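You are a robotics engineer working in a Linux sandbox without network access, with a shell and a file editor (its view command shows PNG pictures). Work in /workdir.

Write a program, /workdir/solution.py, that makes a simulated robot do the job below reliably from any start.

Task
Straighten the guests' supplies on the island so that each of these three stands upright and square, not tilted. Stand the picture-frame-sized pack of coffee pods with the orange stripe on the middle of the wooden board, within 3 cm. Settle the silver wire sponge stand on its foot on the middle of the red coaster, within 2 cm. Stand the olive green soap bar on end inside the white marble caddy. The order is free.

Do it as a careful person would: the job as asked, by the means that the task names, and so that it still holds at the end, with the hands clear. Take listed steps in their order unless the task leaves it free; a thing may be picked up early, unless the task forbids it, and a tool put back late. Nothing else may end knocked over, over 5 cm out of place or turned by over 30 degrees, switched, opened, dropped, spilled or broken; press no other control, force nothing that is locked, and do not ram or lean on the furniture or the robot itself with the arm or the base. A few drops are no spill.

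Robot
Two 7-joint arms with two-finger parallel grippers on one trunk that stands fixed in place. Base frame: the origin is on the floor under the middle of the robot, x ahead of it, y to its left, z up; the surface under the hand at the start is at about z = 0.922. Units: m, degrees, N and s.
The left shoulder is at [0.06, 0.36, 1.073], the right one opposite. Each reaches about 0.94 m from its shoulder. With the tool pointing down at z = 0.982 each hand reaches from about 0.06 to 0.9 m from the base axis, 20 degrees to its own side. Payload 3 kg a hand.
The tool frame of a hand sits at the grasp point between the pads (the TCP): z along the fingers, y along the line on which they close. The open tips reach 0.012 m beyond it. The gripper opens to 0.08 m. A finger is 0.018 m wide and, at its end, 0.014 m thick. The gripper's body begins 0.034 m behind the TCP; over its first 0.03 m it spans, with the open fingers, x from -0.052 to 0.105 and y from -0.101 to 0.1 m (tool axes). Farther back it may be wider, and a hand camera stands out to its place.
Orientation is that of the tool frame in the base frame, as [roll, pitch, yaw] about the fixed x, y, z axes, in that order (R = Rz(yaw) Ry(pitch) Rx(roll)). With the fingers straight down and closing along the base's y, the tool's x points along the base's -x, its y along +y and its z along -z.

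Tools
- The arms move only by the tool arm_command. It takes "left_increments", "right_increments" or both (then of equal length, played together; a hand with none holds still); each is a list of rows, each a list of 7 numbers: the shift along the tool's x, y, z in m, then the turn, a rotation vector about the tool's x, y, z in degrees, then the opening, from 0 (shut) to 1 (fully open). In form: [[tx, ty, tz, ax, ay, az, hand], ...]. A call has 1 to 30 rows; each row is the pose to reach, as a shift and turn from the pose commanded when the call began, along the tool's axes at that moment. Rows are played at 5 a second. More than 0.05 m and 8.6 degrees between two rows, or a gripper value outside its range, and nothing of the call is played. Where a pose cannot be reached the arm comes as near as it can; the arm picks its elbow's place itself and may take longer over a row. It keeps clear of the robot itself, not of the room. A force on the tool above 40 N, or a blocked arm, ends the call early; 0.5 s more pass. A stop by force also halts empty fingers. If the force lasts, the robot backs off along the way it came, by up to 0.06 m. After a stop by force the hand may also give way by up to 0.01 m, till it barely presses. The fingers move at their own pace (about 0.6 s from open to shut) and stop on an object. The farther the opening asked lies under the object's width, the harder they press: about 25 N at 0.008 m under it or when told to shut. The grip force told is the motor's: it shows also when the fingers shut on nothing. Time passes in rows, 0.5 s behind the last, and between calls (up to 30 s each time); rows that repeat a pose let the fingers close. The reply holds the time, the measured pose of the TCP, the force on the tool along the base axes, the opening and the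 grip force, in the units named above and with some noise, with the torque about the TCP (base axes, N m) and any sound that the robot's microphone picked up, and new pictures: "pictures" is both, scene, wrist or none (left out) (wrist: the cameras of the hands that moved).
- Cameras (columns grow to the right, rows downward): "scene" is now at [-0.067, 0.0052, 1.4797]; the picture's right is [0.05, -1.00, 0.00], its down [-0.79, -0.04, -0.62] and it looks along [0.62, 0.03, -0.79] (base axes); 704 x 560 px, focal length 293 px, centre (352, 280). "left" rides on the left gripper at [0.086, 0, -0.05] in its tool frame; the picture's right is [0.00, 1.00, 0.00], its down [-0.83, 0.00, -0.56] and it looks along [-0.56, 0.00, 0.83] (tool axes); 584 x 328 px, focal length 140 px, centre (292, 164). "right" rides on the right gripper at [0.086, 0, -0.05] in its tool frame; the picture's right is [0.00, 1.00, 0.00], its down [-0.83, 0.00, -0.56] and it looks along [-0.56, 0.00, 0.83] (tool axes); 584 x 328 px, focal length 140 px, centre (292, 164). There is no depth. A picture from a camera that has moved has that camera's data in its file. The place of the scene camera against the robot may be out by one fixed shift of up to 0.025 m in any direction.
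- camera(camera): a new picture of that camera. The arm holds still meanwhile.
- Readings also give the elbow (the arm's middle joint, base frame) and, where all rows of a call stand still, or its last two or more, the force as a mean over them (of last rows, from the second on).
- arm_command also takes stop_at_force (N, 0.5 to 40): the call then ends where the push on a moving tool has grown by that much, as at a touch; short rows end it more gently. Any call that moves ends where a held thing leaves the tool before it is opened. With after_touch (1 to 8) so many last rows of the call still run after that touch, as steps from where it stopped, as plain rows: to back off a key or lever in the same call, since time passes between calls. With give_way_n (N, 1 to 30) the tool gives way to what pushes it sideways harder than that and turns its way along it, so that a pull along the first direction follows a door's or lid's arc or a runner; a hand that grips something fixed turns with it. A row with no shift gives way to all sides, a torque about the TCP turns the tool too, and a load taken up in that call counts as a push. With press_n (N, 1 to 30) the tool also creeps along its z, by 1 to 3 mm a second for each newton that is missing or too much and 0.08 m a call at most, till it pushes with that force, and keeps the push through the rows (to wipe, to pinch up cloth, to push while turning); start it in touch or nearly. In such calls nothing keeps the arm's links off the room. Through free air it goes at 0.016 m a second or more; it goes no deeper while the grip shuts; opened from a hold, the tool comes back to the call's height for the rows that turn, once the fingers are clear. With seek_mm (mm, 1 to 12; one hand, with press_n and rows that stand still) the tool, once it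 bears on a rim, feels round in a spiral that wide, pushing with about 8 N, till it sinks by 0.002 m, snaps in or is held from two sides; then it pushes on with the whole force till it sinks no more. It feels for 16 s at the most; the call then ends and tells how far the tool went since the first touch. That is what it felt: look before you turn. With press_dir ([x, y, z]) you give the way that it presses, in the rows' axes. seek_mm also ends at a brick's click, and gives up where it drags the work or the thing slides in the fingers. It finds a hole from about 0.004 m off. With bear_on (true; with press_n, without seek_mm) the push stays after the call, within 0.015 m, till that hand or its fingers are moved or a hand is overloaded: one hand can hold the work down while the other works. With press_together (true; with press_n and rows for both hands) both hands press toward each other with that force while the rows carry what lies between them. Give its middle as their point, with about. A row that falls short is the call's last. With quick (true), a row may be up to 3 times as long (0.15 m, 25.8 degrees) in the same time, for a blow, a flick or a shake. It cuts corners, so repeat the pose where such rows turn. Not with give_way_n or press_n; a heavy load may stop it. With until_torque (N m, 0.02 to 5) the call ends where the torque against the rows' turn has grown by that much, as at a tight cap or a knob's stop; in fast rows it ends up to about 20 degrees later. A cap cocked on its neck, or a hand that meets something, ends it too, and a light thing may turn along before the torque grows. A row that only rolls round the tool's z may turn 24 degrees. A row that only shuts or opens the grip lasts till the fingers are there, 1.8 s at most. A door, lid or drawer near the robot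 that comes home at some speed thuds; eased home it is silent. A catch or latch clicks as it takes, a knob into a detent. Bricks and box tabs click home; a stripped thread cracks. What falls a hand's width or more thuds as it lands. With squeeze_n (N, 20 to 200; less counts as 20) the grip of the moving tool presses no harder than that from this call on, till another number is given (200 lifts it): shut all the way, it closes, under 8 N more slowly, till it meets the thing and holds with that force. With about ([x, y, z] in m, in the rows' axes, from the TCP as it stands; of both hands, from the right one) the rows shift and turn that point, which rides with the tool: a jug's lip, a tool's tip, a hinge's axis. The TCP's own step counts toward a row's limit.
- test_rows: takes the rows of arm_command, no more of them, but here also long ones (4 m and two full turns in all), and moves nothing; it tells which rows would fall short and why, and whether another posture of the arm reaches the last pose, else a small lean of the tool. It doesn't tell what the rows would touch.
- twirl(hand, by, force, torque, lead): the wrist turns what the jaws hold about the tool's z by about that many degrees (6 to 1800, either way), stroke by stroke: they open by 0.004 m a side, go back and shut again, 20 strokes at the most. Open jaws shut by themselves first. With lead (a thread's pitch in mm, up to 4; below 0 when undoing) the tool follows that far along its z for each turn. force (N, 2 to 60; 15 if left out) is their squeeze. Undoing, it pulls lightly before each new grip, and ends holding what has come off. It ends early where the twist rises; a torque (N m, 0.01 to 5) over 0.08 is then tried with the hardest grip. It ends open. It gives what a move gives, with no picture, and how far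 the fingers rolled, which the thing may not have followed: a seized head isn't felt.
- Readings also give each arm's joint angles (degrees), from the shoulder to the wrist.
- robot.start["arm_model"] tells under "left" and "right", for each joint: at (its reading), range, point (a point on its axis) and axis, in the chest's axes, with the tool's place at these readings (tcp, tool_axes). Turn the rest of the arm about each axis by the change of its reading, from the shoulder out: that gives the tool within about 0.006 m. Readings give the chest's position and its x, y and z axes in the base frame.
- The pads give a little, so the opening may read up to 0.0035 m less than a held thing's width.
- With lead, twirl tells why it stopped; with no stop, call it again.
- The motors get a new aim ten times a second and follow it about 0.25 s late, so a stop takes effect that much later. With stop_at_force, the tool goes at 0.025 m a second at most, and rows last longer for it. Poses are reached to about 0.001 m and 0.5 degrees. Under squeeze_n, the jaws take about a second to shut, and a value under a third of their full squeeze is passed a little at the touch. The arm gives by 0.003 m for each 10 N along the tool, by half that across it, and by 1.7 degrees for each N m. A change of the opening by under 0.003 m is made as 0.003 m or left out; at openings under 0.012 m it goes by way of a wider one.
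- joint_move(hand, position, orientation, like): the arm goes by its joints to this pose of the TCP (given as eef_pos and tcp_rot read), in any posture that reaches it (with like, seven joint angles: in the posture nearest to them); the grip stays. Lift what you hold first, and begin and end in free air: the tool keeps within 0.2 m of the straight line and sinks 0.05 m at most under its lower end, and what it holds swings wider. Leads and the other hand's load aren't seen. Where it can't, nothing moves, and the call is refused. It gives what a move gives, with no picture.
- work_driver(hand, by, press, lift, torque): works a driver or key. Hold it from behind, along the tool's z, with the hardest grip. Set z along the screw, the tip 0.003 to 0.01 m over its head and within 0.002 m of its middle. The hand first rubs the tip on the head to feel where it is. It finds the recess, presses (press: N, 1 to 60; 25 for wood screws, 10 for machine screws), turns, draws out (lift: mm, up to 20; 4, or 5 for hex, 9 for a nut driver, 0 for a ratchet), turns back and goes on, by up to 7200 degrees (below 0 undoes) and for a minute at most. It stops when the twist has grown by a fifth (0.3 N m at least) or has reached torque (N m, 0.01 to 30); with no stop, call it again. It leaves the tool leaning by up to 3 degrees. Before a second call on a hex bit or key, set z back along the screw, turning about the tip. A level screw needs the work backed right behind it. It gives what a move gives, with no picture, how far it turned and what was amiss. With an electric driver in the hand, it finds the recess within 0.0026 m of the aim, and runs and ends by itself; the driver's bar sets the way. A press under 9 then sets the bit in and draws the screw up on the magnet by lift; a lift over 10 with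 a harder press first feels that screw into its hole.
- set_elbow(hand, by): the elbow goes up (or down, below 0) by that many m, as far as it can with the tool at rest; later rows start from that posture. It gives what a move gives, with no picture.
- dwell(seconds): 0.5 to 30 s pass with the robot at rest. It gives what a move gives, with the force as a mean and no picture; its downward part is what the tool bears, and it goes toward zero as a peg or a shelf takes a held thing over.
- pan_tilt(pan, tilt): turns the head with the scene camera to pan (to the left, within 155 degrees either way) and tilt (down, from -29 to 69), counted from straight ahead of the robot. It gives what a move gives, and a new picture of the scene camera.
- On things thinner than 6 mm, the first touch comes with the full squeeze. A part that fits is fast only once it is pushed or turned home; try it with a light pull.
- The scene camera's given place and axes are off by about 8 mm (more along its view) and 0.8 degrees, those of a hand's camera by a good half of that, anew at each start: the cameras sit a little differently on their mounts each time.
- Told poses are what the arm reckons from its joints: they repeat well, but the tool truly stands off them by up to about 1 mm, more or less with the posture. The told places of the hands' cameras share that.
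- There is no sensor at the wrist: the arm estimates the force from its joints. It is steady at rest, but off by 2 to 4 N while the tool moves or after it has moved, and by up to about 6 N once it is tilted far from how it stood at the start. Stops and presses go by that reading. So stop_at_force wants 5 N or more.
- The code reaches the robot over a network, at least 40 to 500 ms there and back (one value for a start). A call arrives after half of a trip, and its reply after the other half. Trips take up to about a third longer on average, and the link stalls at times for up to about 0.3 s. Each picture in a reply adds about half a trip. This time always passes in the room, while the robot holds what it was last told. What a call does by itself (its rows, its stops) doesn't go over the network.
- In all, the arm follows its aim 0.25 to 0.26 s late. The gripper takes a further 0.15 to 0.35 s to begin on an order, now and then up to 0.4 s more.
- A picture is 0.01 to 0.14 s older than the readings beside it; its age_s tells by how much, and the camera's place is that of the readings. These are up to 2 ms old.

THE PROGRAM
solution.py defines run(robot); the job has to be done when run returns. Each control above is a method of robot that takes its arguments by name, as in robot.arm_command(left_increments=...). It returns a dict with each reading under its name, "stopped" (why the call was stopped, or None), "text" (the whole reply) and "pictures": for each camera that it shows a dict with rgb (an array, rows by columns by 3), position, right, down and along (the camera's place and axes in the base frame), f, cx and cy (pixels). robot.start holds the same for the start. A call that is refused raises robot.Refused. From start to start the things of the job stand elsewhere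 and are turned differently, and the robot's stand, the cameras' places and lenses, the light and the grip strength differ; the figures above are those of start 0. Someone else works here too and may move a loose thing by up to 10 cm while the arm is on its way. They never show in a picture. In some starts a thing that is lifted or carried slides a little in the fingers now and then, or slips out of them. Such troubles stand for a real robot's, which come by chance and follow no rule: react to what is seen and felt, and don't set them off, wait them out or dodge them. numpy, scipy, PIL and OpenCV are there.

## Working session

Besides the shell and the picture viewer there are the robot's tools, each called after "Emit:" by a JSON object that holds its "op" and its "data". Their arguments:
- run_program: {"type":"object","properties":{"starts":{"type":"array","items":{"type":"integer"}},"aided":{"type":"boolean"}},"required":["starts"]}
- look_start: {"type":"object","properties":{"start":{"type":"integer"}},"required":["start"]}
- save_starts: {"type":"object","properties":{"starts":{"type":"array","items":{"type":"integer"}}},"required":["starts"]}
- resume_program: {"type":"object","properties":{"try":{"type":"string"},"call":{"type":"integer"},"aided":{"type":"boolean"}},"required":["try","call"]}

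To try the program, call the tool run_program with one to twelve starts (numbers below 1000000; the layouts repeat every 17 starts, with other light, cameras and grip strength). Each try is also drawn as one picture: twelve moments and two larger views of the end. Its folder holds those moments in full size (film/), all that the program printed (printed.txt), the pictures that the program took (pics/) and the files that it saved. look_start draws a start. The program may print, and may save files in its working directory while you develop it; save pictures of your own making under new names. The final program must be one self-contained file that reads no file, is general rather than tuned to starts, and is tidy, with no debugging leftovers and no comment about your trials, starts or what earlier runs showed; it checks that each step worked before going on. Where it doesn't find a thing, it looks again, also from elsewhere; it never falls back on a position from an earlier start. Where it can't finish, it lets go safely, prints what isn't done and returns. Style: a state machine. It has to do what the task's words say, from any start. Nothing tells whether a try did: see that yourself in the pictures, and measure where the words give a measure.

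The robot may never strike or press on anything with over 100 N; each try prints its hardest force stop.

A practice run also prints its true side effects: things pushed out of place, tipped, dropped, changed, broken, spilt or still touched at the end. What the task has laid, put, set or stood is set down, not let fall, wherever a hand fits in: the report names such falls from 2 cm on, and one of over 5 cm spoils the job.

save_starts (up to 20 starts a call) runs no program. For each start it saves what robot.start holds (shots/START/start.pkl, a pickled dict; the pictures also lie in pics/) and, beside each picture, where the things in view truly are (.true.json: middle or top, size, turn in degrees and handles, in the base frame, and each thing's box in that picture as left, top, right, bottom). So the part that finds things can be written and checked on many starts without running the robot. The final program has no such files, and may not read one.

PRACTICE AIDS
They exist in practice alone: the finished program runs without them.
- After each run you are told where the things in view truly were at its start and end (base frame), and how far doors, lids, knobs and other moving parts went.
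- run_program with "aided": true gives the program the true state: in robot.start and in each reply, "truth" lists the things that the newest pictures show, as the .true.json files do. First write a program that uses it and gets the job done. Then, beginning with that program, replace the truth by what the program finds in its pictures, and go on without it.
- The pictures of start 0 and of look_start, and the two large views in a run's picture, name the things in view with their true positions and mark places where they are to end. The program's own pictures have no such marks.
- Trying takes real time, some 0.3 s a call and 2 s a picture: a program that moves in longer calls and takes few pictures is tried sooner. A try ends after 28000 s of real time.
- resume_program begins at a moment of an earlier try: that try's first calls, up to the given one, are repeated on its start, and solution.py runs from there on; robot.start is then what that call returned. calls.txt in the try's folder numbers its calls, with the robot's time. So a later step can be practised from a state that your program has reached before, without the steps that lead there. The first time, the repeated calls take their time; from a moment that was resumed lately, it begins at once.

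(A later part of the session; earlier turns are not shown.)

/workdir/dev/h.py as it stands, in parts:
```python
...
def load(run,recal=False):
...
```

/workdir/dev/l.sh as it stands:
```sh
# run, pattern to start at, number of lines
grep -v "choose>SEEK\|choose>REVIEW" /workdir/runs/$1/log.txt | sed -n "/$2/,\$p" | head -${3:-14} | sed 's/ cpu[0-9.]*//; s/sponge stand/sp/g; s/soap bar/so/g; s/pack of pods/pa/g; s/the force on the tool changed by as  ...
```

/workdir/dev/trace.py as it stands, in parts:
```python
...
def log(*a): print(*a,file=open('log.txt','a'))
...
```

Emit:
{"op": "run_program", "data": {"starts": [59,60,61,62,63,64,65,66,67,55], "aided": true}}

```text
start 59: the program ran to its end; ended at 697 s after 315 calls; force stops 0; side effects: none; picture: runs/009_start59/film.png
truly, at the start (base frame, m): pack of refillable pods middle [0.408, 0.143, 1.004], turned -90.0 degrees; serving board top [0.76, -0.238, 0.944], turned 174.0 degrees; wire sponge stand middle [0.373, -0.128, 1.014], turned -135.0 degrees; silicone coaster middle [0.319, 0.065, 0.924], turned -162.0 degrees; olive soap bar middle [0.331, 0.271, 0.968], turned 47.0 degrees; marble caddy well top [0.696, -0.009, 0.929], turned -90.0 degrees; hand towel middle [0.625, 0.498, 0.933], its own corners [[0.537, 0.36, 0.925], [0.544, 0.357, 0.93], [0.551, 0.359, 0.936], [0.538, 0.375, 0.941]], 26% lying open; hand towel middle [0.839, 0.299, 0.928], its own corners [[0.751, 0.017, 0.925], [0.754, 0.017, 0.931], [0.757, 0.574, 0.931], [0.755, 0.576, 0.925]], 53% lying open; bottle stopper middle [0.711, 0.043, 0.983], turned -96.0 degrees; sprung end of the grey-tipped tension rod middle [0.4, 0.367, 0.93], slid to -0.0 (shut 0.0, open 0.05); bottle stopper middle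 [0.679, 0.012, 0.975], turned -96.0 degrees; marble caddy middle [0.696, -0.009, 0.985], turned -90.0 degrees; wooden board middle [0.76, -0.238, 0.933], turned 174.0 degrees; grey-tipped tension rod middle [0.4, 0.555, 0.93], turned -90.0 degrees
truly, at the end (base frame, m): pack of refillable pods middle [0.761, -0.239, 1.026], turned -96.0 degrees; serving board top [0.76, -0.238, 0.944], turned 174.0 degrees; wire sponge stand middle [0.331, 0.059, 1.019], turned -162.0 degrees; silicone coaster middle [0.319, 0.065, 0.924], turned -162.0 degrees; olive soap bar middle [0.695, -0.025, 0.975], turned -1.0 degrees; sprung end of the grey-tipped tension rod middle [0.4, 0.367, 0.93], slid to -0.0 (shut 0.0, open 0.05); grey-tipped tension rod middle [0.4, 0.555, 0.93], turned -90.0 degrees; hand towel middle [0.625, 0.498, 0.933], its own corners [[0.537, 0.36, 0.925], [0.544, 0.357, 0.93], [0.551, 0.359, 0.936], [0.538, 0.375, 0.941]], 26% lying open; white-tipped tension rod middle [0.453, -0.519, 0.885], turned 0.0 degrees
truly, parts that move: sprung end of the grey-tipped tension rod slides from 0 (shut) to 50 (open) mm: -0 at the start, -0 to -0 on the way, -0 at the end; right island drawer slides from 0 (shut) to 300 (open) mm: 0 at the start, 0 to 0 on the way, 0 at the end; left island drawer slides from 0 (shut) to 300 (open) mm: 0 at the start, 0 to 0 on the way, 0 at the end; sprung end of the white-tipped tension rod slides from 0 (shut) to 50 (open) mm: -0 at the start, -0 to -0 on the way, -0 at the end
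?sp0 pa so!car?so0 so!car?so0 so!car?so0 so!car?so14 sp so!gra?so12 so!gra?so0 so

start 60: the program ran to its end; ended at 249 s after 114 calls; force stops 0; side effects: none; picture: runs/009_start60/film.png
truly, at the start (base frame, m): pack of refillable pods middle [0.363, 0.335, 1.004], turned -90.0 degrees; serving board top [0.402, -0.137, 0.944], turned -88.0 degrees; wire sponge stand middle [0.369, 0.133, 1.014], turned 139.0 degrees; silicone coaster middle [0.236, 0.231, 0.924], turned 124.0 degrees; olive soap bar middle [0.493, 0.384, 0.968], turned 122.0 degrees; marble caddy well top [0.596, 0.141, 0.929], turned -90.0 degrees; marble caddy middle [0.596, 0.141, 0.985], turned -90.0 degrees; bottle stopper middle [0.579, 0.162, 0.975], turned -96.0 degrees; bottle stopper middle [0.61, 0.193, 0.983], turned -96.0 degrees; wooden board middle [0.402, -0.137, 0.933], turned -88.0 degrees; sprung end of the grey-tipped tension rod middle [0.3, 0.517, 0.93], slid to -0.0 (shut 0.0, open 0.05); hand towel middle [0.525, 0.649, 0.933], its own corners [[0.436, 0.51, 0.925], [0.444, 0.507, 0.93], [0.451, 0.509, 0.936], [0.438, 0.525, 0.941]], 26% lying open; hand towel middle [0.739, 0.449, 0.928], its own corners [[0.651, 0.167, 0.925], [0.654, 0.167, 0.931], [0.657, 0.724, 0.931], [0.654, 0.727, 0.925]], 53% lying open
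truly, at the end (base frame, m): pack of refillable pods middle [0.402, -0.136, 1.026], turned -88.0 degrees; serving board top [0.402, -0.137, 0.944], turned -88.0 degrees; wire sponge stand middle [0.25, 0.231, 1.019], turned -146.0 degrees; silicone coaster middle [0.236, 0.231, 0.924], turned 124.0 degrees; olive soap bar middle [0.598, 0.113, 0.975], turned -180.0 degrees; sprung end of the grey-tipped tension rod middle [0.3, 0.517, 0.93], slid to -0.0 (shut 0.0, open 0.05); wooden board middle [0.402, -0.137, 0.933], turned -88.0 degrees; white-tipped tension rod middle [0.353, -0.369, 0.885], turned 0.0 degrees; sprung end of the white-tipped tension rod middle [0.542, -0.369, 0.885], slid to -0.0 (shut 0.0, open 0.05); bottle stopper middle [0.61, 0.193, 0.983], turned -96.0 degrees; bottle stopper middle [0.579, 0.162, 0.975], turned -96.0 degrees; hand towel middle [0.525, 0.649, 0.933], its own corners [[0.436, 0.51, 0.925], [0.444, 0.507, 0.93], [0.451, 0.509, 0.936], [0.438, 0.525, 0.941]], 26% lying open; marble caddy middle [0.596, 0.141, 0.985], turned -90.0 degrees
truly, parts that move: sprung end of the grey-tipped tension rod slides from 0 (shut) to 50 (open) mm: -0 at the start, -0 to -0 on the way, -0 at the end; sprung end of the white-tipped tension rod slides from 0 (shut) to 50 (open) mm: -0 at the start, -0 to -0 on the way, -0 at the end; left island drawer slides from 0 (shut) to 300 (open) mm: 0 at the start, 0 to 0 on the way, 0 at the end; right island drawer slides from 0 (shut) to 300 (open) mm: 0 at the start, 0 to 0 on the way, 0 at the end
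 pa so sp

start 61: the program ran to its end; ended at 256 s after 116 calls; force stops 0; side effects: none; picture: runs/009_start61/film.png
truly, at the start (base frame, m): pack of refillable pods middle [0.54, 0.077, 1.004], turned -90.0 degrees; serving board top [0.611, -0.271, 0.944], turned 154.0 degrees; wire sponge stand middle [0.259, -0.147, 1.014], turned 98.0 degrees; silicone coaster middle [0.436, 0.004, 0.924], turned -149.0 degrees; olive soap bar middle [0.444, 0.281, 0.968], turned 104.0 degrees; wooden board middle [0.611, -0.271, 0.933], turned 154.0 degrees; bottle stopper middle [0.661, 0.093, 0.983], turned -96.0 degrees; bottle stopper middle [0.63, 0.062, 0.975], turned -96.0 degrees; marble caddy middle [0.647, 0.041, 0.985], turned -90.0 degrees; hand towel middle [0.789, 0.349, 0.928], its own corners [[0.701, 0.067, 0.925], [0.704, 0.067, 0.931], [0.707, 0.624, 0.931], [0.705, 0.626, 0.925]], 53% lying open; sprung end of the white-tipped tension rod middle [0.592, -0.469, 0.885], slid to -0.0 (shut 0.0, open 0.05); white-tipped tension rod middle [0.403, -0.469, 0.885], turned 0.0 degrees; sprung end of the grey-tipped tension rod middle [0.35, 0.417, 0.93], slid to -0.0 (shut 0.0, open 0.05)
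truly, at the end (base frame, m): pack of refillable pods middle [0.612, -0.27, 1.026], turned -117.0 degrees; serving board top [0.611, -0.271, 0.944], turned 154.0 degrees; wire sponge stand middle [0.434, -0.009, 1.019], turned 122.0 degrees; silicone coaster middle [0.436, 0.004, 0.924], turned -149.0 degrees; olive soap bar middle [0.647, 0.014, 0.975], turned -179.0 degrees; sprung end of the grey-tipped tension rod middle [0.35, 0.417, 0.93], slid to -0.0 (shut 0.0, open 0.05); wooden board middle [0.611, -0.271, 0.933], turned 154.0 degrees; hand towel middle [0.575, 0.548, 0.933], its own corners [[0.487, 0.41, 0.925], [0.494, 0.407, 0.93], [0.501, 0.409, 0.936], [0.488, 0.425, 0.941]], 26% lying open; grey-tipped tension rod middle [0.35, 0.605, 0.93], turned -90.0 degrees; white-tipped tension rod middle [0.403, -0.469, 0.885], turned 0.0 degrees; sprung end of the white-tipped tension rod middle [0.592, -0.469, 0.885], slid to -0.0 (shut 0.0, open 0.05)
truly, parts that move: sprung end of the white-tipped tension rod slides from 0 (shut) to 50 (open) mm: -0 at the start, -0 to -0 on the way, -0 at the end; sprung end of the grey-tipped tension rod slides from 0 (shut) to 50 (open) mm: -0 at the start, -0 to -0 on the way, -0 at the end; left island drawer slides from 0 (shut) to 300 (open) mm: 0 at the start, 0 to 0 on the way, 0 at the end; right island drawer slides from 0 (shut) to 300 (open) mm: 0 at the start, 0 to 0 on the way, 0 at the end
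 pa so sp

start 62: the program ran to its end; ended at 267 s after 117 calls; force stops 0; side effects: none; picture: runs/009_start62/film.png
truly, at the start (base frame, m): pack of refillable pods middle [0.206, 0.1, 1.004], turned -90.0 degrees; serving board top [0.479, -0.18, 0.944], turned 11.0 degrees; wire sponge stand middle [0.223, -0.114, 1.014], turned 70.0 degrees; silicone coaster middle [0.286, 0.304, 0.924], turned 117.0 degrees; olive soap bar middle [0.347, 0.059, 0.968], turned -31.0 degrees; marble caddy well top [0.597, 0.091, 0.929], turned -90.0 degrees; wooden board middle [0.479, -0.18, 0.933], turned 11.0 degrees; bottle stopper middle [0.611, 0.143, 0.983], turned -96.0 degrees; bottle stopper middle [0.58, 0.112, 0.975], turned -96.0 degrees; marble caddy middle [0.597, 0.091, 0.985], turned -90.0 degrees; sprung end of the grey-tipped tension rod middle [0.3, 0.467, 0.93], slid to -0.0 (shut 0.0, open 0.05); hand towel middle [0.739, 0.399, 0.928], its own corners [[0.651, 0.117, 0.925], [0.654, 0.117, 0.931], [0.657, 0.674, 0.931], [0.655, 0.676, 0.925]], 53% lying open; hand towel middle [0.525, 0.598, 0.933], its own corners [[0.437, 0.46, 0.925], [0.444, 0.457, 0.93], [0.451, 0.459, 0.936], [0.438, 0.475, 0.941]], 26% lying open; sprung end of the white-tipped tension rod middle [0.542, -0.419, 0.885], slid to -0.0 (shut 0.0, open 0.05); white-tipped tension rod middle [0.353, -0.419, 0.885], turned 0.0 degrees
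truly, at the end (base frame, m): pack of refillable pods middle [0.479, -0.178, 1.026], turned -79.0 degrees; serving board top [0.479, -0.18, 0.944], turned 11.0 degrees; wire sponge stand middle [0.3, 0.302, 1.019], turned -154.0 degrees; silicone coaster middle [0.286, 0.304, 0.924], turned 117.0 degrees; olive soap bar middle [0.596, 0.064, 0.975], turned 1.0 degrees; sprung end of the grey-tipped tension rod middle [0.3, 0.467, 0.93], slid to -0.0 (shut 0.0, open 0.05); wooden board middle [0.479, -0.18, 0.933], turned 11.0 degrees; white-tipped tension rod middle [0.353, -0.419, 0.885], turned 0.0 degrees; hand towel middle [0.525, 0.598, 0.933], its own corners [[0.437, 0.46, 0.925], [0.444, 0.457, 0.93], [0.451, 0.459, 0.936], [0.438, 0.475, 0.941]], 26% lying open; sprung end of the white-tipped tension rod middle [0.542, -0.419, 0.885], slid to -0.0 (shut 0.0, open 0.05); bottle stopper middle [0.611, 0.143, 0.983], turned -96.0 degrees; grey-tipped tension rod middle [0.3, 0.655, 0.93], turned -90.0 degrees
truly, parts that move: sprung end of the grey-tipped tension rod slides from 0 (shut) to 50 (open) mm: -0 at the start, -0 to -0 on the way, -0 at the end; sprung end of the white-tipped tension rod slides from 0 (shut) to 50 (open) mm: -0 at the start, -0 to -0 on the way, -0 at the end; right island drawer slides from 0 (shut) to 300 (open) mm: 0 at the start, 0 to 0 on the way, 0 at the end; left island drawer slides from 0 (shut) to 300 (open) mm: 0 at the start, 0 to 0 on the way, 0 at the end
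 so pa sp

start 63: the program ran to its end; ended at 253 s after 115 calls; force stops 0; side effects: none; picture: runs/009_start63/film.png
truly, at the start (base frame, m): pack of refillable pods middle [0.599, 0.017, 1.004], turned -90.0 degrees; serving board top [0.696, -0.263, 0.944], turned 18.0 degrees; wire sponge stand middle [0.405, 0.003, 1.014], turned 36.0 degrees; silicone coaster middle [0.383, 0.23, 0.924], turned -55.0 degrees; olive soap bar middle [0.681, 0.172, 0.968], turned 75.0 degrees; bottle stopper middle [0.761, 0.093, 0.983], turned -96.0 degrees; bottle stopper middle [0.73, 0.062, 0.975], turned -96.0 degrees; wooden board middle [0.696, -0.263, 0.933], turned 18.0 degrees; marble caddy middle [0.747, 0.041, 0.985], turned -90.0 degrees; sprung end of the grey-tipped tension rod middle [0.45, 0.417, 0.93], slid to -0.0 (shut 0.0, open 0.05); hand towel middle [0.889, 0.349, 0.928], its own corners [[0.801, 0.067, 0.925], [0.804, 0.067, 0.931], [0.807, 0.624, 0.931], [0.805, 0.626, 0.925]], 53% lying open; hand towel middle [0.675, 0.548, 0.933], its own corners [[0.587, 0.41, 0.925], [0.594, 0.407, 0.93], [0.601, 0.409, 0.936], [0.588, 0.425, 0.941]], 26% lying open; white-tipped tension rod middle [0.503, -0.469, 0.885], turned 0.0 degrees
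truly, at the end (base frame, m): pack of refillable pods middle [0.697, -0.263, 1.026], turned -72.0 degrees; serving board top [0.696, -0.263, 0.944], turned 18.0 degrees; wire sponge stand middle [0.369, 0.23, 1.019], turned 36.0 degrees; silicone coaster middle [0.383, 0.23, 0.924], turned -55.0 degrees; olive soap bar middle [0.747, 0.013, 0.975], turned -180.0 degrees; sprung end of the grey-tipped tension rod middle [0.45, 0.417, 0.93], slid to -0.0 (shut 0.0, open 0.05); grey-tipped tension rod middle [0.45, 0.605, 0.93], turned -90.0 degrees; white-tipped tension rod middle [0.503, -0.469, 0.885], turned 0.0 degrees; wooden board middle [0.696, -0.263, 0.933], turned 18.0 degrees; hand towel middle [0.675, 0.548, 0.933], its own corners [[0.587, 0.41, 0.925], [0.594, 0.407, 0.93], [0.601, 0.409, 0.936], [0.588, 0.425, 0.941]], 26% lying open
truly, parts that move: sprung end of the grey-tipped tension rod slides from 0 (shut) to 50 (open) mm: -0 at the start, -0 to -0 on the way, -0 at the end; right island drawer slides from 0 (shut) to 300 (open) mm: 0 at the start, 0 to 0 on the way, 0 at the end; left island drawer slides from 0 (shut) to 300 (open) mm: 0 at the start, 0 to 0 on the way, 0 at the end; sprung end of the white-tipped tension rod slides from 0 (shut) to 50 (open) mm: -0 at the start, -0 to -0 on the way, -0 at the end
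 pa so sp

start 64: the program ran to its end; ended at 478 s after 232 calls; force stops 0; side effects: none; picture: runs/009_start64/film.png
truly, at the start (base frame, m): pack of refillable pods middle [0.537, 0.114, 1.004], turned -90.0 degrees; serving board top [0.634, -0.181, 0.944], turned 157.0 degrees; wire sponge stand middle [0.265, -0.252, 1.014], turned -11.0 degrees; silicone coaster middle [0.265, 0.09, 0.924], turned -86.0 degrees; olive soap bar middle [0.311, 0.305, 0.968], turned 150.0 degrees; marble caddy well top [0.647, 0.091, 0.929], turned -90.0 degrees; wooden board middle [0.634, -0.181, 0.933], turned 157.0 degrees; bottle stopper middle [0.661, 0.143, 0.983], turned -96.0 degrees; bottle stopper middle [0.63, 0.112, 0.975], turned -96.0 degrees; marble caddy middle [0.647, 0.091, 0.985], turned -90.0 degrees; hand towel middle [0.789, 0.399, 0.928], its own corners [[0.701, 0.117, 0.925], [0.704, 0.117, 0.931], [0.707, 0.674, 0.931], [0.705, 0.676, 0.925]], 53% lying open; sprung end of the grey-tipped tension rod middle [0.35, 0.467, 0.93], slid to -0.0 (shut 0.0, open 0.05); sprung end of the white-tipped tension rod middle [0.592, -0.419, 0.885], slid to -0.0 (shut 0.0, open 0.05); white-tipped tension rod middle [0.403, -0.419, 0.885], turned 0.0 degrees; hand towel middle [0.575, 0.598, 0.933], its own corners [[0.487, 0.46, 0.925], [0.494, 0.457, 0.93], [0.501, 0.459, 0.936], [0.488, 0.475, 0.941]], 26% lying open; right island drawer middle [0.381, -0.021, 0.784], slid to 0.0 (shut 0.0, open 0.3)
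truly, at the end (base frame, m): pack of refillable pods middle [0.645, -0.186, 1.026], turned -23.0 degrees; serving board top [0.634, -0.181, 0.944], turned 157.0 degrees; wire sponge stand middle [0.255, 0.092, 1.019], turned 9.0 degrees; silicone coaster middle [0.265, 0.09, 0.924], turned -86.0 degrees; olive soap bar middle [0.648, 0.063, 0.975], turned 0.0 degrees; sprung end of the grey-tipped tension rod middle [0.35, 0.467, 0.93], slid to -0.0 (shut 0.0, open 0.05); white-tipped tension rod middle [0.403, -0.419, 0.885], turned 0.0 degrees; hand towel middle [0.575, 0.598, 0.933], its own corners [[0.487, 0.46, 0.925], [0.494, 0.457, 0.93], [0.501, 0.459, 0.936], [0.488, 0.475, 0.941]], 26% lying open; wooden board middle [0.634, -0.181, 0.933], turned 157.0 degrees; grey-tipped tension rod middle [0.35, 0.655, 0.93], turned -90.0 degrees; sprung end of the white-tipped tension rod middle [0.592, -0.419, 0.885], slid to -0.0 (shut 0.0, open 0.05)
truly, parts that move: sprung end of the grey-tipped tension rod slides from 0 (shut) to 50 (open) mm: -0 at the start, -0 to -0 on the way, -0 at the end; sprung end of the white-tipped tension rod slides from 0 (shut) to 50 (open) mm: -0 at the start, -0 to -0 on the way, -0 at the end; right island drawer slides from 0 (shut) to 300 (open) mm: 0 at the start, 0 to 0 on the way, 0 at the end; left island drawer slides from 0 (shut) to 300 (open) mm: 0 at the start, 0 to 0 on the way, 0 at the end
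 pa soM so pa spM sp soM soM soM

start 65: the program ran to its end; ended at 224 s after 110 calls; force stops 0; side effects: none; picture: runs/009_start65/film.png
truly, at the start (base frame, m): pack of refillable pods middle [0.394, 0.16, 1.004], turned -90.0 degrees; serving board top [0.527, -0.131, 0.944], turned -13.0 degrees; wire sponge stand middle [0.271, 0.166, 1.014], turned 171.0 degrees; silicone coaster middle [0.429, 0.36, 0.924], turned 86.0 degrees; olive soap bar middle [0.536, 0.121, 0.968], turned -100.0 degrees; marble caddy well top [0.647, 0.141, 0.929], turned -90.0 degrees; wooden board middle [0.527, -0.131, 0.933], turned -13.0 degrees; marble caddy middle [0.647, 0.141, 0.985], turned -90.0 degrees; bottle stopper middle [0.63, 0.162, 0.975], turned -96.0 degrees; sprung end of the grey-tipped tension rod middle [0.35, 0.517, 0.93], slid to -0.0 (shut 0.0, open 0.05); hand towel middle [0.575, 0.648, 0.933], its own corners [[0.487, 0.51, 0.925], [0.494, 0.507, 0.93], [0.501, 0.509, 0.936], [0.488, 0.525, 0.941]], 26% lying open; bottle stopper middle [0.661, 0.193, 0.983], turned -96.0 degrees; hand towel middle [0.789, 0.449, 0.928], its own corners [[0.701, 0.167, 0.925], [0.704, 0.167, 0.931], [0.707, 0.724, 0.931], [0.705, 0.726, 0.925]], 53% lying open
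truly, at the end (base frame, m): pack of refillable pods middle [0.527, -0.13, 1.026], turned -103.0 degrees; serving board top [0.527, -0.131, 0.944], turned -13.0 degrees; wire sponge stand middle [0.438, 0.353, 1.019], turned 176.0 degrees; silicone coaster middle [0.429, 0.36, 0.924], turned 86.0 degrees; olive soap bar middle [0.652, 0.117, 0.975], turned -180.0 degrees; sprung end of the grey-tipped tension rod middle [0.35, 0.517, 0.93], slid to -0.0 (shut 0.0, open 0.05); white-tipped tension rod middle [0.403, -0.369, 0.885], turned 0.0 degrees; wooden board middle [0.527, -0.131, 0.933], turned -13.0 degrees; sprung end of the white-tipped tension rod middle [0.592, -0.369, 0.885], slid to -0.0 (shut 0.0, open 0.05); bottle stopper middle [0.661, 0.193, 0.983], turned -96.0 degrees; bottle stopper middle [0.63, 0.162, 0.975], turned -96.0 degrees; hand towel middle [0.575, 0.648, 0.933], its own corners [[0.487, 0.51, 0.925], [0.494, 0.507, 0.93], [0.501, 0.509, 0.936], [0.488, 0.525, 0.941]], 26% lying open
truly, parts that move: sprung end of the grey-tipped tension rod slides from 0 (shut) to 50 (open) mm: -0 at the start, -0 to -0 on the way, -0 at the end; sprung end of the white-tipped tension rod slides from 0 (shut) to 50 (open) mm: -0 at the start, -0 to -0 on the way, -0 at the end; right island drawer slides from 0 (shut) to 300 (open) mm: 0 at the start, 0 to 0 on the way, 0 at the end; left island drawer slides from 0 (shut) to 300 (open) mm: 0 at the start, 0 to 0 on the way, 0 at the end
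 pa so sp

start 66: the program ran to its end; ended at 256 s after 114 calls; force stops 0; side effects: none; picture: runs/009_start66/film.png
truly, at the start (base frame, m): pack of refillable pods middle [0.321, 0.294, 1.004], turned -90.0 degrees; serving board top [0.426, -0.109, 0.944], turned -90.0 degrees; wire sponge stand middle [0.236, -0.062, 1.014], turned -123.0 degrees; silicone coaster middle [0.385, 0.148, 0.924], turned -31.0 degrees; olive soap bar middle [0.582, 0.301, 0.968], turned 101.0 degrees; marble caddy well top [0.597, 0.141, 0.929], turned -90.0 degrees; wooden board middle [0.426, -0.109, 0.933], turned -90.0 degrees; sprung end of the grey-tipped tension rod middle [0.3, 0.517, 0.93], slid to -0.0 (shut 0.0, open 0.05); marble caddy middle [0.597, 0.141, 0.985], turned -90.0 degrees; bottle stopper middle [0.58, 0.162, 0.975], turned -96.0 degrees; bottle stopper middle [0.611, 0.193, 0.983], turned -96.0 degrees; hand towel middle [0.525, 0.648, 0.933], its own corners [[0.437, 0.51, 0.925], [0.444, 0.507, 0.93], [0.451, 0.509, 0.936], [0.438, 0.525, 0.941]], 26% lying open
truly, at the end (base frame, m): pack of refillable pods middle [0.427, -0.108, 1.026], turned -90.0 degrees; serving board top [0.426, -0.109, 0.944], turned -90.0 degrees; wire sponge stand middle [0.398, 0.151, 1.019], turned -122.0 degrees; silicone coaster middle [0.385, 0.148, 0.924], turned -31.0 degrees; olive soap bar middle [0.598, 0.113, 0.975], turned 180.0 degrees; sprung end of the grey-tipped tension rod middle [0.3, 0.517, 0.93], slid to -0.0 (shut 0.0, open 0.05); white-tipped tension rod middle [0.353, -0.369, 0.885], turned 0.0 degrees; wooden board middle [0.426, -0.109, 0.933], turned -90.0 degrees; sprung end of the white-tipped tension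 rod middle [0.542, -0.369, 0.885], slid to -0.0 (shut 0.0, open 0.05); bottle stopper middle [0.611, 0.193, 0.983], turned -96.0 degrees; bottle stopper middle [0.58, 0.162, 0.975], turned -96.0 degrees; hand towel middle [0.525, 0.648, 0.933], its own corners [[0.437, 0.51, 0.925], [0.444, 0.507, 0.93], [0.451, 0.509, 0.936], [0.438, 0.525, 0.941]], 26% lying open; marble caddy middle [0.597, 0.141, 0.985], turned -90.0 degrees
truly, parts that move: sprung end of the grey-tipped tension rod slides from 0 (shut) to 50 (open) mm: -0 at the start, -0 to -0 on the way, -0 at the end; sprung end of the white-tipped tension rod slides from 0 (shut) to 50 (open) mm: -0 at the start, -0 to -0 on the way, -0 at the end; right island drawer slides from 0 (shut) to 300 (open) mm: 0 at the start, 0 to 0 on the way, 0 at the end; left island drawer slides from 0 (shut) to 300 (open) mm: 0 at the start, 0 to 0 on the way, 0 at the end
 pa so sp

start 67: the program ran to its end; ended at 318 s after 140 calls; force stops 0; side effects: none; picture: runs/009_start67/film.png
truly, at the start (base frame, m): pack of refillable pods middle [0.44, 0.073, 1.004], turned -90.0 degrees; serving board top [0.411, -0.236, 0.944], turned 28.0 degrees; wire sponge stand middle [0.355, 0.024, 1.014], turned 3.0 degrees; silicone coaster middle [0.244, 0.195, 0.924], turned 173.0 degrees; olive soap bar middle [0.61, 0.225, 0.968], turned -76.0 degrees; marble caddy well top [0.597, 0.041, 0.929], turned -90.0 degrees; wooden board middle [0.411, -0.236, 0.933], turned 28.0 degrees; hand towel middle [0.525, 0.548, 0.933], its own corners [[0.437, 0.41, 0.925], [0.444, 0.407, 0.93], [0.451, 0.409, 0.936], [0.438, 0.425, 0.941]], 26% lying open; marble caddy middle [0.597, 0.041, 0.985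], turned -90.0 degrees; bottle stopper middle [0.58, 0.062, 0.975], turned -96.0 degrees; hand towel middle [0.739, 0.349, 0.928], its own corners [[0.651, 0.067, 0.925], [0.654, 0.067, 0.931], [0.657, 0.624, 0.931], [0.655, 0.626, 0.925]], 53% lying open; bottle stopper middle [0.611, 0.093, 0.983], turned -96.0 degrees; sprung end of the grey-tipped tension rod middle [0.3, 0.417, 0.93], slid to -0.0 (shut 0.0, open 0.05)
truly, at the end (base frame, m): pack of refillable pods middle [0.41, -0.235, 1.026], turned -62.0 degrees; wire sponge stand middle [0.253, 0.204, 1.019], turned -96.0 degrees; silicone coaster middle [0.244, 0.195, 0.924], turned 173.0 degrees; olive soap bar middle [0.598, 0.014, 0.975], turned 0.0 degrees; wooden board middle [0.411, -0.236, 0.933], turned 28.0 degrees; sprung end of the grey-tipped tension rod middle [0.3, 0.417, 0.93], slid to -0.0 (shut 0.0, open 0.05); hand towel middle [0.525, 0.548, 0.933], its own corners [[0.437, 0.41, 0.925], [0.444, 0.407, 0.93], [0.451, 0.409, 0.936], [0.438, 0.425, 0.941]], 26% lying open; grey-tipped tension rod middle [0.3, 0.605, 0.93], turned -90.0 degrees; white-tipped tension rod middle [0.353, -0.469, 0.885], turned 0.0 degrees; sprung end of the white-tipped tension rod middle [0.542, -0.469, 0.885], slid to -0.0 (shut 0.0, open 0.05)
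truly, parts that move: sprung end of the grey-tipped tension rod slides from 0 (shut) to 50 (open) mm: -0 at the start, -0 to -0 on the way, -0 at the end; sprung end of the white-tipped tension rod slides from 0 (shut) to 50 (open) mm: -0 at the start, -0 to -0 on the way, -0 at the end; left island drawer slides from 0 (shut) to 300 (open) mm: 0 at the start, 0 to 0 on the way, 0 at the end; right island drawer slides from 0 (shut) to 300 (open) mm: 0 at the start, 0 to 0 on the way, 0 at the end
 so!car?so0 so pa sp

start 55: the program ran to its end; ended at 488 s after 205 calls; force stops 0; side effects: none; picture: runs/009_start55/film.png
truly, at the start (base frame, m): pack of refillable pods middle [0.257, 0.123, 1.004], turned -90.0 degrees; serving board top [0.538, -0.26, 0.944], turned 88.0 degrees; wire sponge stand middle [0.308, -0.18, 1.014], turned -50.0 degrees; silicone coaster middle [0.343, 0.271, 0.924], turned -77.0 degrees; olive soap bar middle [0.39, 0.042, 0.968], turned -7.0 degrees; marble caddy well top [0.647, 0.041, 0.929], turned -90.0 degrees; wooden board middle [0.538, -0.26, 0.933], turned 88.0 degrees; bottle stopper middle [0.661, 0.093, 0.983], turned -96.0 degrees; bottle stopper middle [0.63, 0.062, 0.975], turned -96.0 degrees; marble caddy middle [0.647, 0.041, 0.985], turned -90.0 degrees; sprung end of the grey-tipped tension rod middle [0.35, 0.417, 0.93], slid to -0.0 (shut 0.0, open 0.05); hand towel middle [0.789, 0.349, 0.928], its own corners [[0.701, 0.067, 0.925], [0.704, 0.067, 0.931], [0.707, 0.624, 0.931], [0.705, 0.626, 0.925]], 53% lying open; hand towel middle [0.575, 0.548, 0.933], its own corners [[0.487, 0.41, 0.925], [0.494, 0.407, 0.93], [0.501, 0.409, 0.936], [0.488, 0.425, 0.941]], 26%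 lying open; sprung end of the white-tipped tension rod middle [0.592, -0.469, 0.885], slid to -0.0 (shut 0.0, open 0.05)
truly, at the end (base frame, m): pack of refillable pods middle [0.537, -0.259, 1.026], turned -92.0 degrees; serving board top [0.538, -0.26, 0.944], turned 88.0 degrees; wire sponge stand middle [0.348, 0.283, 1.019], turned -78.0 degrees; silicone coaster middle [0.343, 0.271, 0.924], turned -77.0 degrees; olive soap bar middle [0.647, 0.012, 0.975], turned 0.0 degrees; sprung end of the grey-tipped tension rod middle [0.35, 0.417, 0.93], slid to -0.0 (shut 0.0, open 0.05); wooden board middle [0.538, -0.26, 0.933], turned 88.0 degrees; hand towel middle [0.575, 0.548, 0.933], its own corners [[0.487, 0.41, 0.925], [0.494, 0.407, 0.93], [0.501, 0.409, 0.936], [0.488, 0.425, 0.941]], 26% lying open; grey-tipped tension rod middle [0.35, 0.605, 0.93], turned -90.0 degrees; white-tipped tension rod middle [0.403, -0.469, 0.885], turned 0.0 degrees; sprung end of the white-tipped tension rod middle [0.592, -0.469, 0.885], slid to -0.0 (shut 0.0, open 0.05)
truly, parts that move: sprung end of the grey-tipped tension rod slides from 0 (shut) to 50 (open) mm: -0 at the start, -0 to -0 on the way, -0 at the end; sprung end of the white-tipped tension rod slides from 0 (shut) to 50 (open) mm: -0 at the start, -0 to -0 on the way, -0 at the end; right island drawer slides from 0 (shut) to 300 (open) mm: 0 at the start, 0 to 0 on the way, 0 at the end; left island drawer slides from 0 (shut) to 300 (open) mm: 0 at the start, 0 to 0 on the way, 0 at the end
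 so!car?so0 so!car?so0 so pa sp sp
```

```bash
cd /workdir && head -1 runs/009_start64/log.txt; sh dev/l.sh 009_start64 "choose>APP" 60 260 | grep -v "choose>\|play\|carry>\|set_down>\|grasp>" | cut -c1-210 | head -16; python - <<'E'
exec(open('/workdir/dev/h.py').read())
for r in sorted(glob.glob('/workdir/runs/009_*')):
    M=pickle.load(open(r+'/log.pkl','rb'))['mounts']; print(r[-2:],[np.r_[m[0]*1e3,Rotation.from_matrix(m[1]).as_rotvec(degrees=True)].round(1).tolist() for m in M.values()])
E
```

```text
   15 survey>CHOOSE v10 cpu36.7 coas(270 85 924 y94 t0) true[0.265, 0.09, 0.924] y-86.0 t0 soap(314 301 968 y151 t0) true[0.311, 0.305, 0.968] y150.0 t0 pack(537 110 1004 y-90 t0) true[0.537, 0.114, 1.004] y-90.0 t0 cadd(646 91 984 y-89 t0) true[0.647, 0.091, 0.985] y-90.0 t0 wood(634 -182 933 y157 t0) true[0.634, -0.181, 0.933] y157.0 t0 spon(268 -257 1014 y-11 t0) true[0.265, -0.252, 1.014] y-11.0 t0  
   55 approach>GRASP v16 spon(273 -261 1014 y-11 t0) true[.265, -.252, 1.014] y-11.0 t0  
   83 aim>SET_DOWN v22 pack(634 -182 1068 y-113 t0) true[.635, -.179, 1.052] y-113.0 t0 cadd(660 86 984 y-87 t0) true[.647, .091, .985] y-90.0 t0 wood(633 -180 933 y157 t0) true[.634, -.181, .933] y157.0 t0 pa 
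   91 aim>CARRY v25 pack(633 -180 1048 y-113 t0) true[.635, -.177, 1.031] y-113.0 t0 pa right w2 lean0 cost2.3 final1 pack(633 -180 1026 y-23 t0) gap2.5
  100 aim>CARRY v28 pack(632 -180 1051 y-23 t0) true[.63, -.179, 1.035] y-23.0 t0 cadd(646 89 985 y-88 t0) true[.647, .091, .985] y-90.0 t0 wood(651 -189 933 y157 t0) true[.634, -.181, .933] y157.0 t0 pa right 
  105 aim>SET_DOWN v31 pack(636 -184 1036 y-23 t2) true[.648, -.188, 1.035] y-23.0 t0 pa right w2 lean2 cost1.7 final1 pack(651 -189 1026 y-23 t0) gap2.5
  115 release>CHOOSE v34 pack(658 -191 1026 y-20 t0) true[.664, -.194, 1.026] y-23.0 t0  
  143 approach>CHOOSE v40 soap(315 301 968 y148 t0) true[.311, .305, .968] y150.0 t0 cadd(663 88 985 y-87 t0) true[.647, .091, .985] y-90.0 t0  
  166 approach>GRASP v46  
  201 aim>CARRY v52 soap(531 66 1003 y3 t2) true[.532, .066, 1.004] y3.0 t0 pack(665 -194 1026 y-21 t0) true[.664, -.194, 1.026] y-23.0 t0 cadd(648 85 985 y-89 t0) true[.647, .091, .985] y-90.0 t0 wood(633 -182
  209 aim>SET_DOWN v55 soap(648 57 1046 y1 t0) true[.648, .057, 1.047] y1.0 t2 cadd(646 91 985 y-90 t0) true[.647, .091, .985] y-90.0 t0 so left w28 lean22 cost9.8 final1 soap(646 63 975 y-0 t0) gap27.9
  220 release>CHOOSE v58 soap(646 63 975 y-0 t0) true[.648, .063, .975] y0.0 t0  
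  242 approach>GRASP v64 pack(667 -195 1026 y-21 t0) true[.664, -.194, 1.026] y-23.0 t0  
  260 aim>CARRY v70 pack(633 -182 1052 y-23 t0) true[.631, -.181, 1.052] y-23.0 t0 wood(647 -187 933 y157 t0) true[.634, -.181, .933] y157.0 t0 pa right w2 lean0 cost1.6 final1 pack(647 -187 1026 y-23 t0) gap2.
  266 aim>SET_DOWN v73 pack(647 -187 1051 y-23 t0) true[.645, -.186, 1.051] y-23.0 t0 pa right w2 lean0 cost1.5 final1 pack(647 -187 1026 y-23 t0) gap2.5
  276 release>CHOOSE v76 pack(647 -187 1026 y-23 t0) true[.645, -.186, 1.026] y-23.0 t0  
  293 approach>CHOOSE v79 soap(668 59 975 y7 t0) true[.648, .063, .975] y0.0 t0 spon(264 -252 1014 y-11 t0) true[.265, -.252, 1.014] y-11.0 t0  
55 [[-4.7, -2.0, -3.0, -0.1, 0.4, -0.1], [3.7, -1.8, 2.1, 0.2, -0.0, -0.1], [-9.1, 9.3, 2.2, 0.5, 0.0, 0.5]]
59 [[3.9, -4.1, -2.6, -0.2, 0.0, 0.5], [-0.2, -1.5, 1.9, 0.1, 0.2, 0.2], [4.8, 5.1, 3.8, 0.2, 0.2, -0.7]]
60 [[-3.8, 0.6, -1.3, 0.0, 0.2, 0.1], [-1.3, -2.1, -5.6, -0.8, -0.0, 0.4], [-2.4, 8.1, 14.6, -0.8, -0.3, 0.1]]
61 [[-0.4, -3.9, 0.9, -0.3, -0.5, -0.1], [2.1, -1.2, 0.5, 0.0, 0.3, -0.5], [-1.9, 8.7, 0.9, 0.6, 0.3, -0.2]]
62 [[1.2, -0.9, -7.3, 0.0, -0.1, -0.0], [3.8, -0.9, 6.4, 0.3, 0.0, 0.1], [3.2, 14.0, 11.3, -0.0, 1.2, 0.5]]
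63 [[3.9, -2.6, 3.3, -0.0, -0.2, -0.0], [0.2, 4.4, -5.8, -0.4, -0.0, -0.2], [-2.3, 0.8, 5.6, -0.2, 0.1, -0.7]]
64 [[-3.3, -3.7, -3.6, -0.7, 0.3, 0.0], [-0.5, -0.4, -10.3, -0.4, -0.0, -0.3], [2.4, 12.2, 10.7, 0.1, 0.1, -0.3]]
65 [[-4.1, -3.6, 8.7, 0.1, 0.0, -0.5], [-0.4, 0.7, 4.8, 0.2, 0.1, -0.3], [0.4, 16.8, 18.3, -0.9, -0.5, 0.4]]
66 [[2.2, -2.4, 9.2, 0.2, -0.0, 0.2], [6.9, -0.4, 1.8, -0.4, -0.5, 0.2], [1.2, 2.8, -0.8, -0.6, 0.1, 0.3]]
67 [[-1.1, -7.6, 8.2, -1.0, -0.0, 0.4], [-1.5, -2.2, 10.7, -0.1, 0.3, 0.2], [7.3, 10.2, 17.4, -0.6, -0.6, 0.1]]
```

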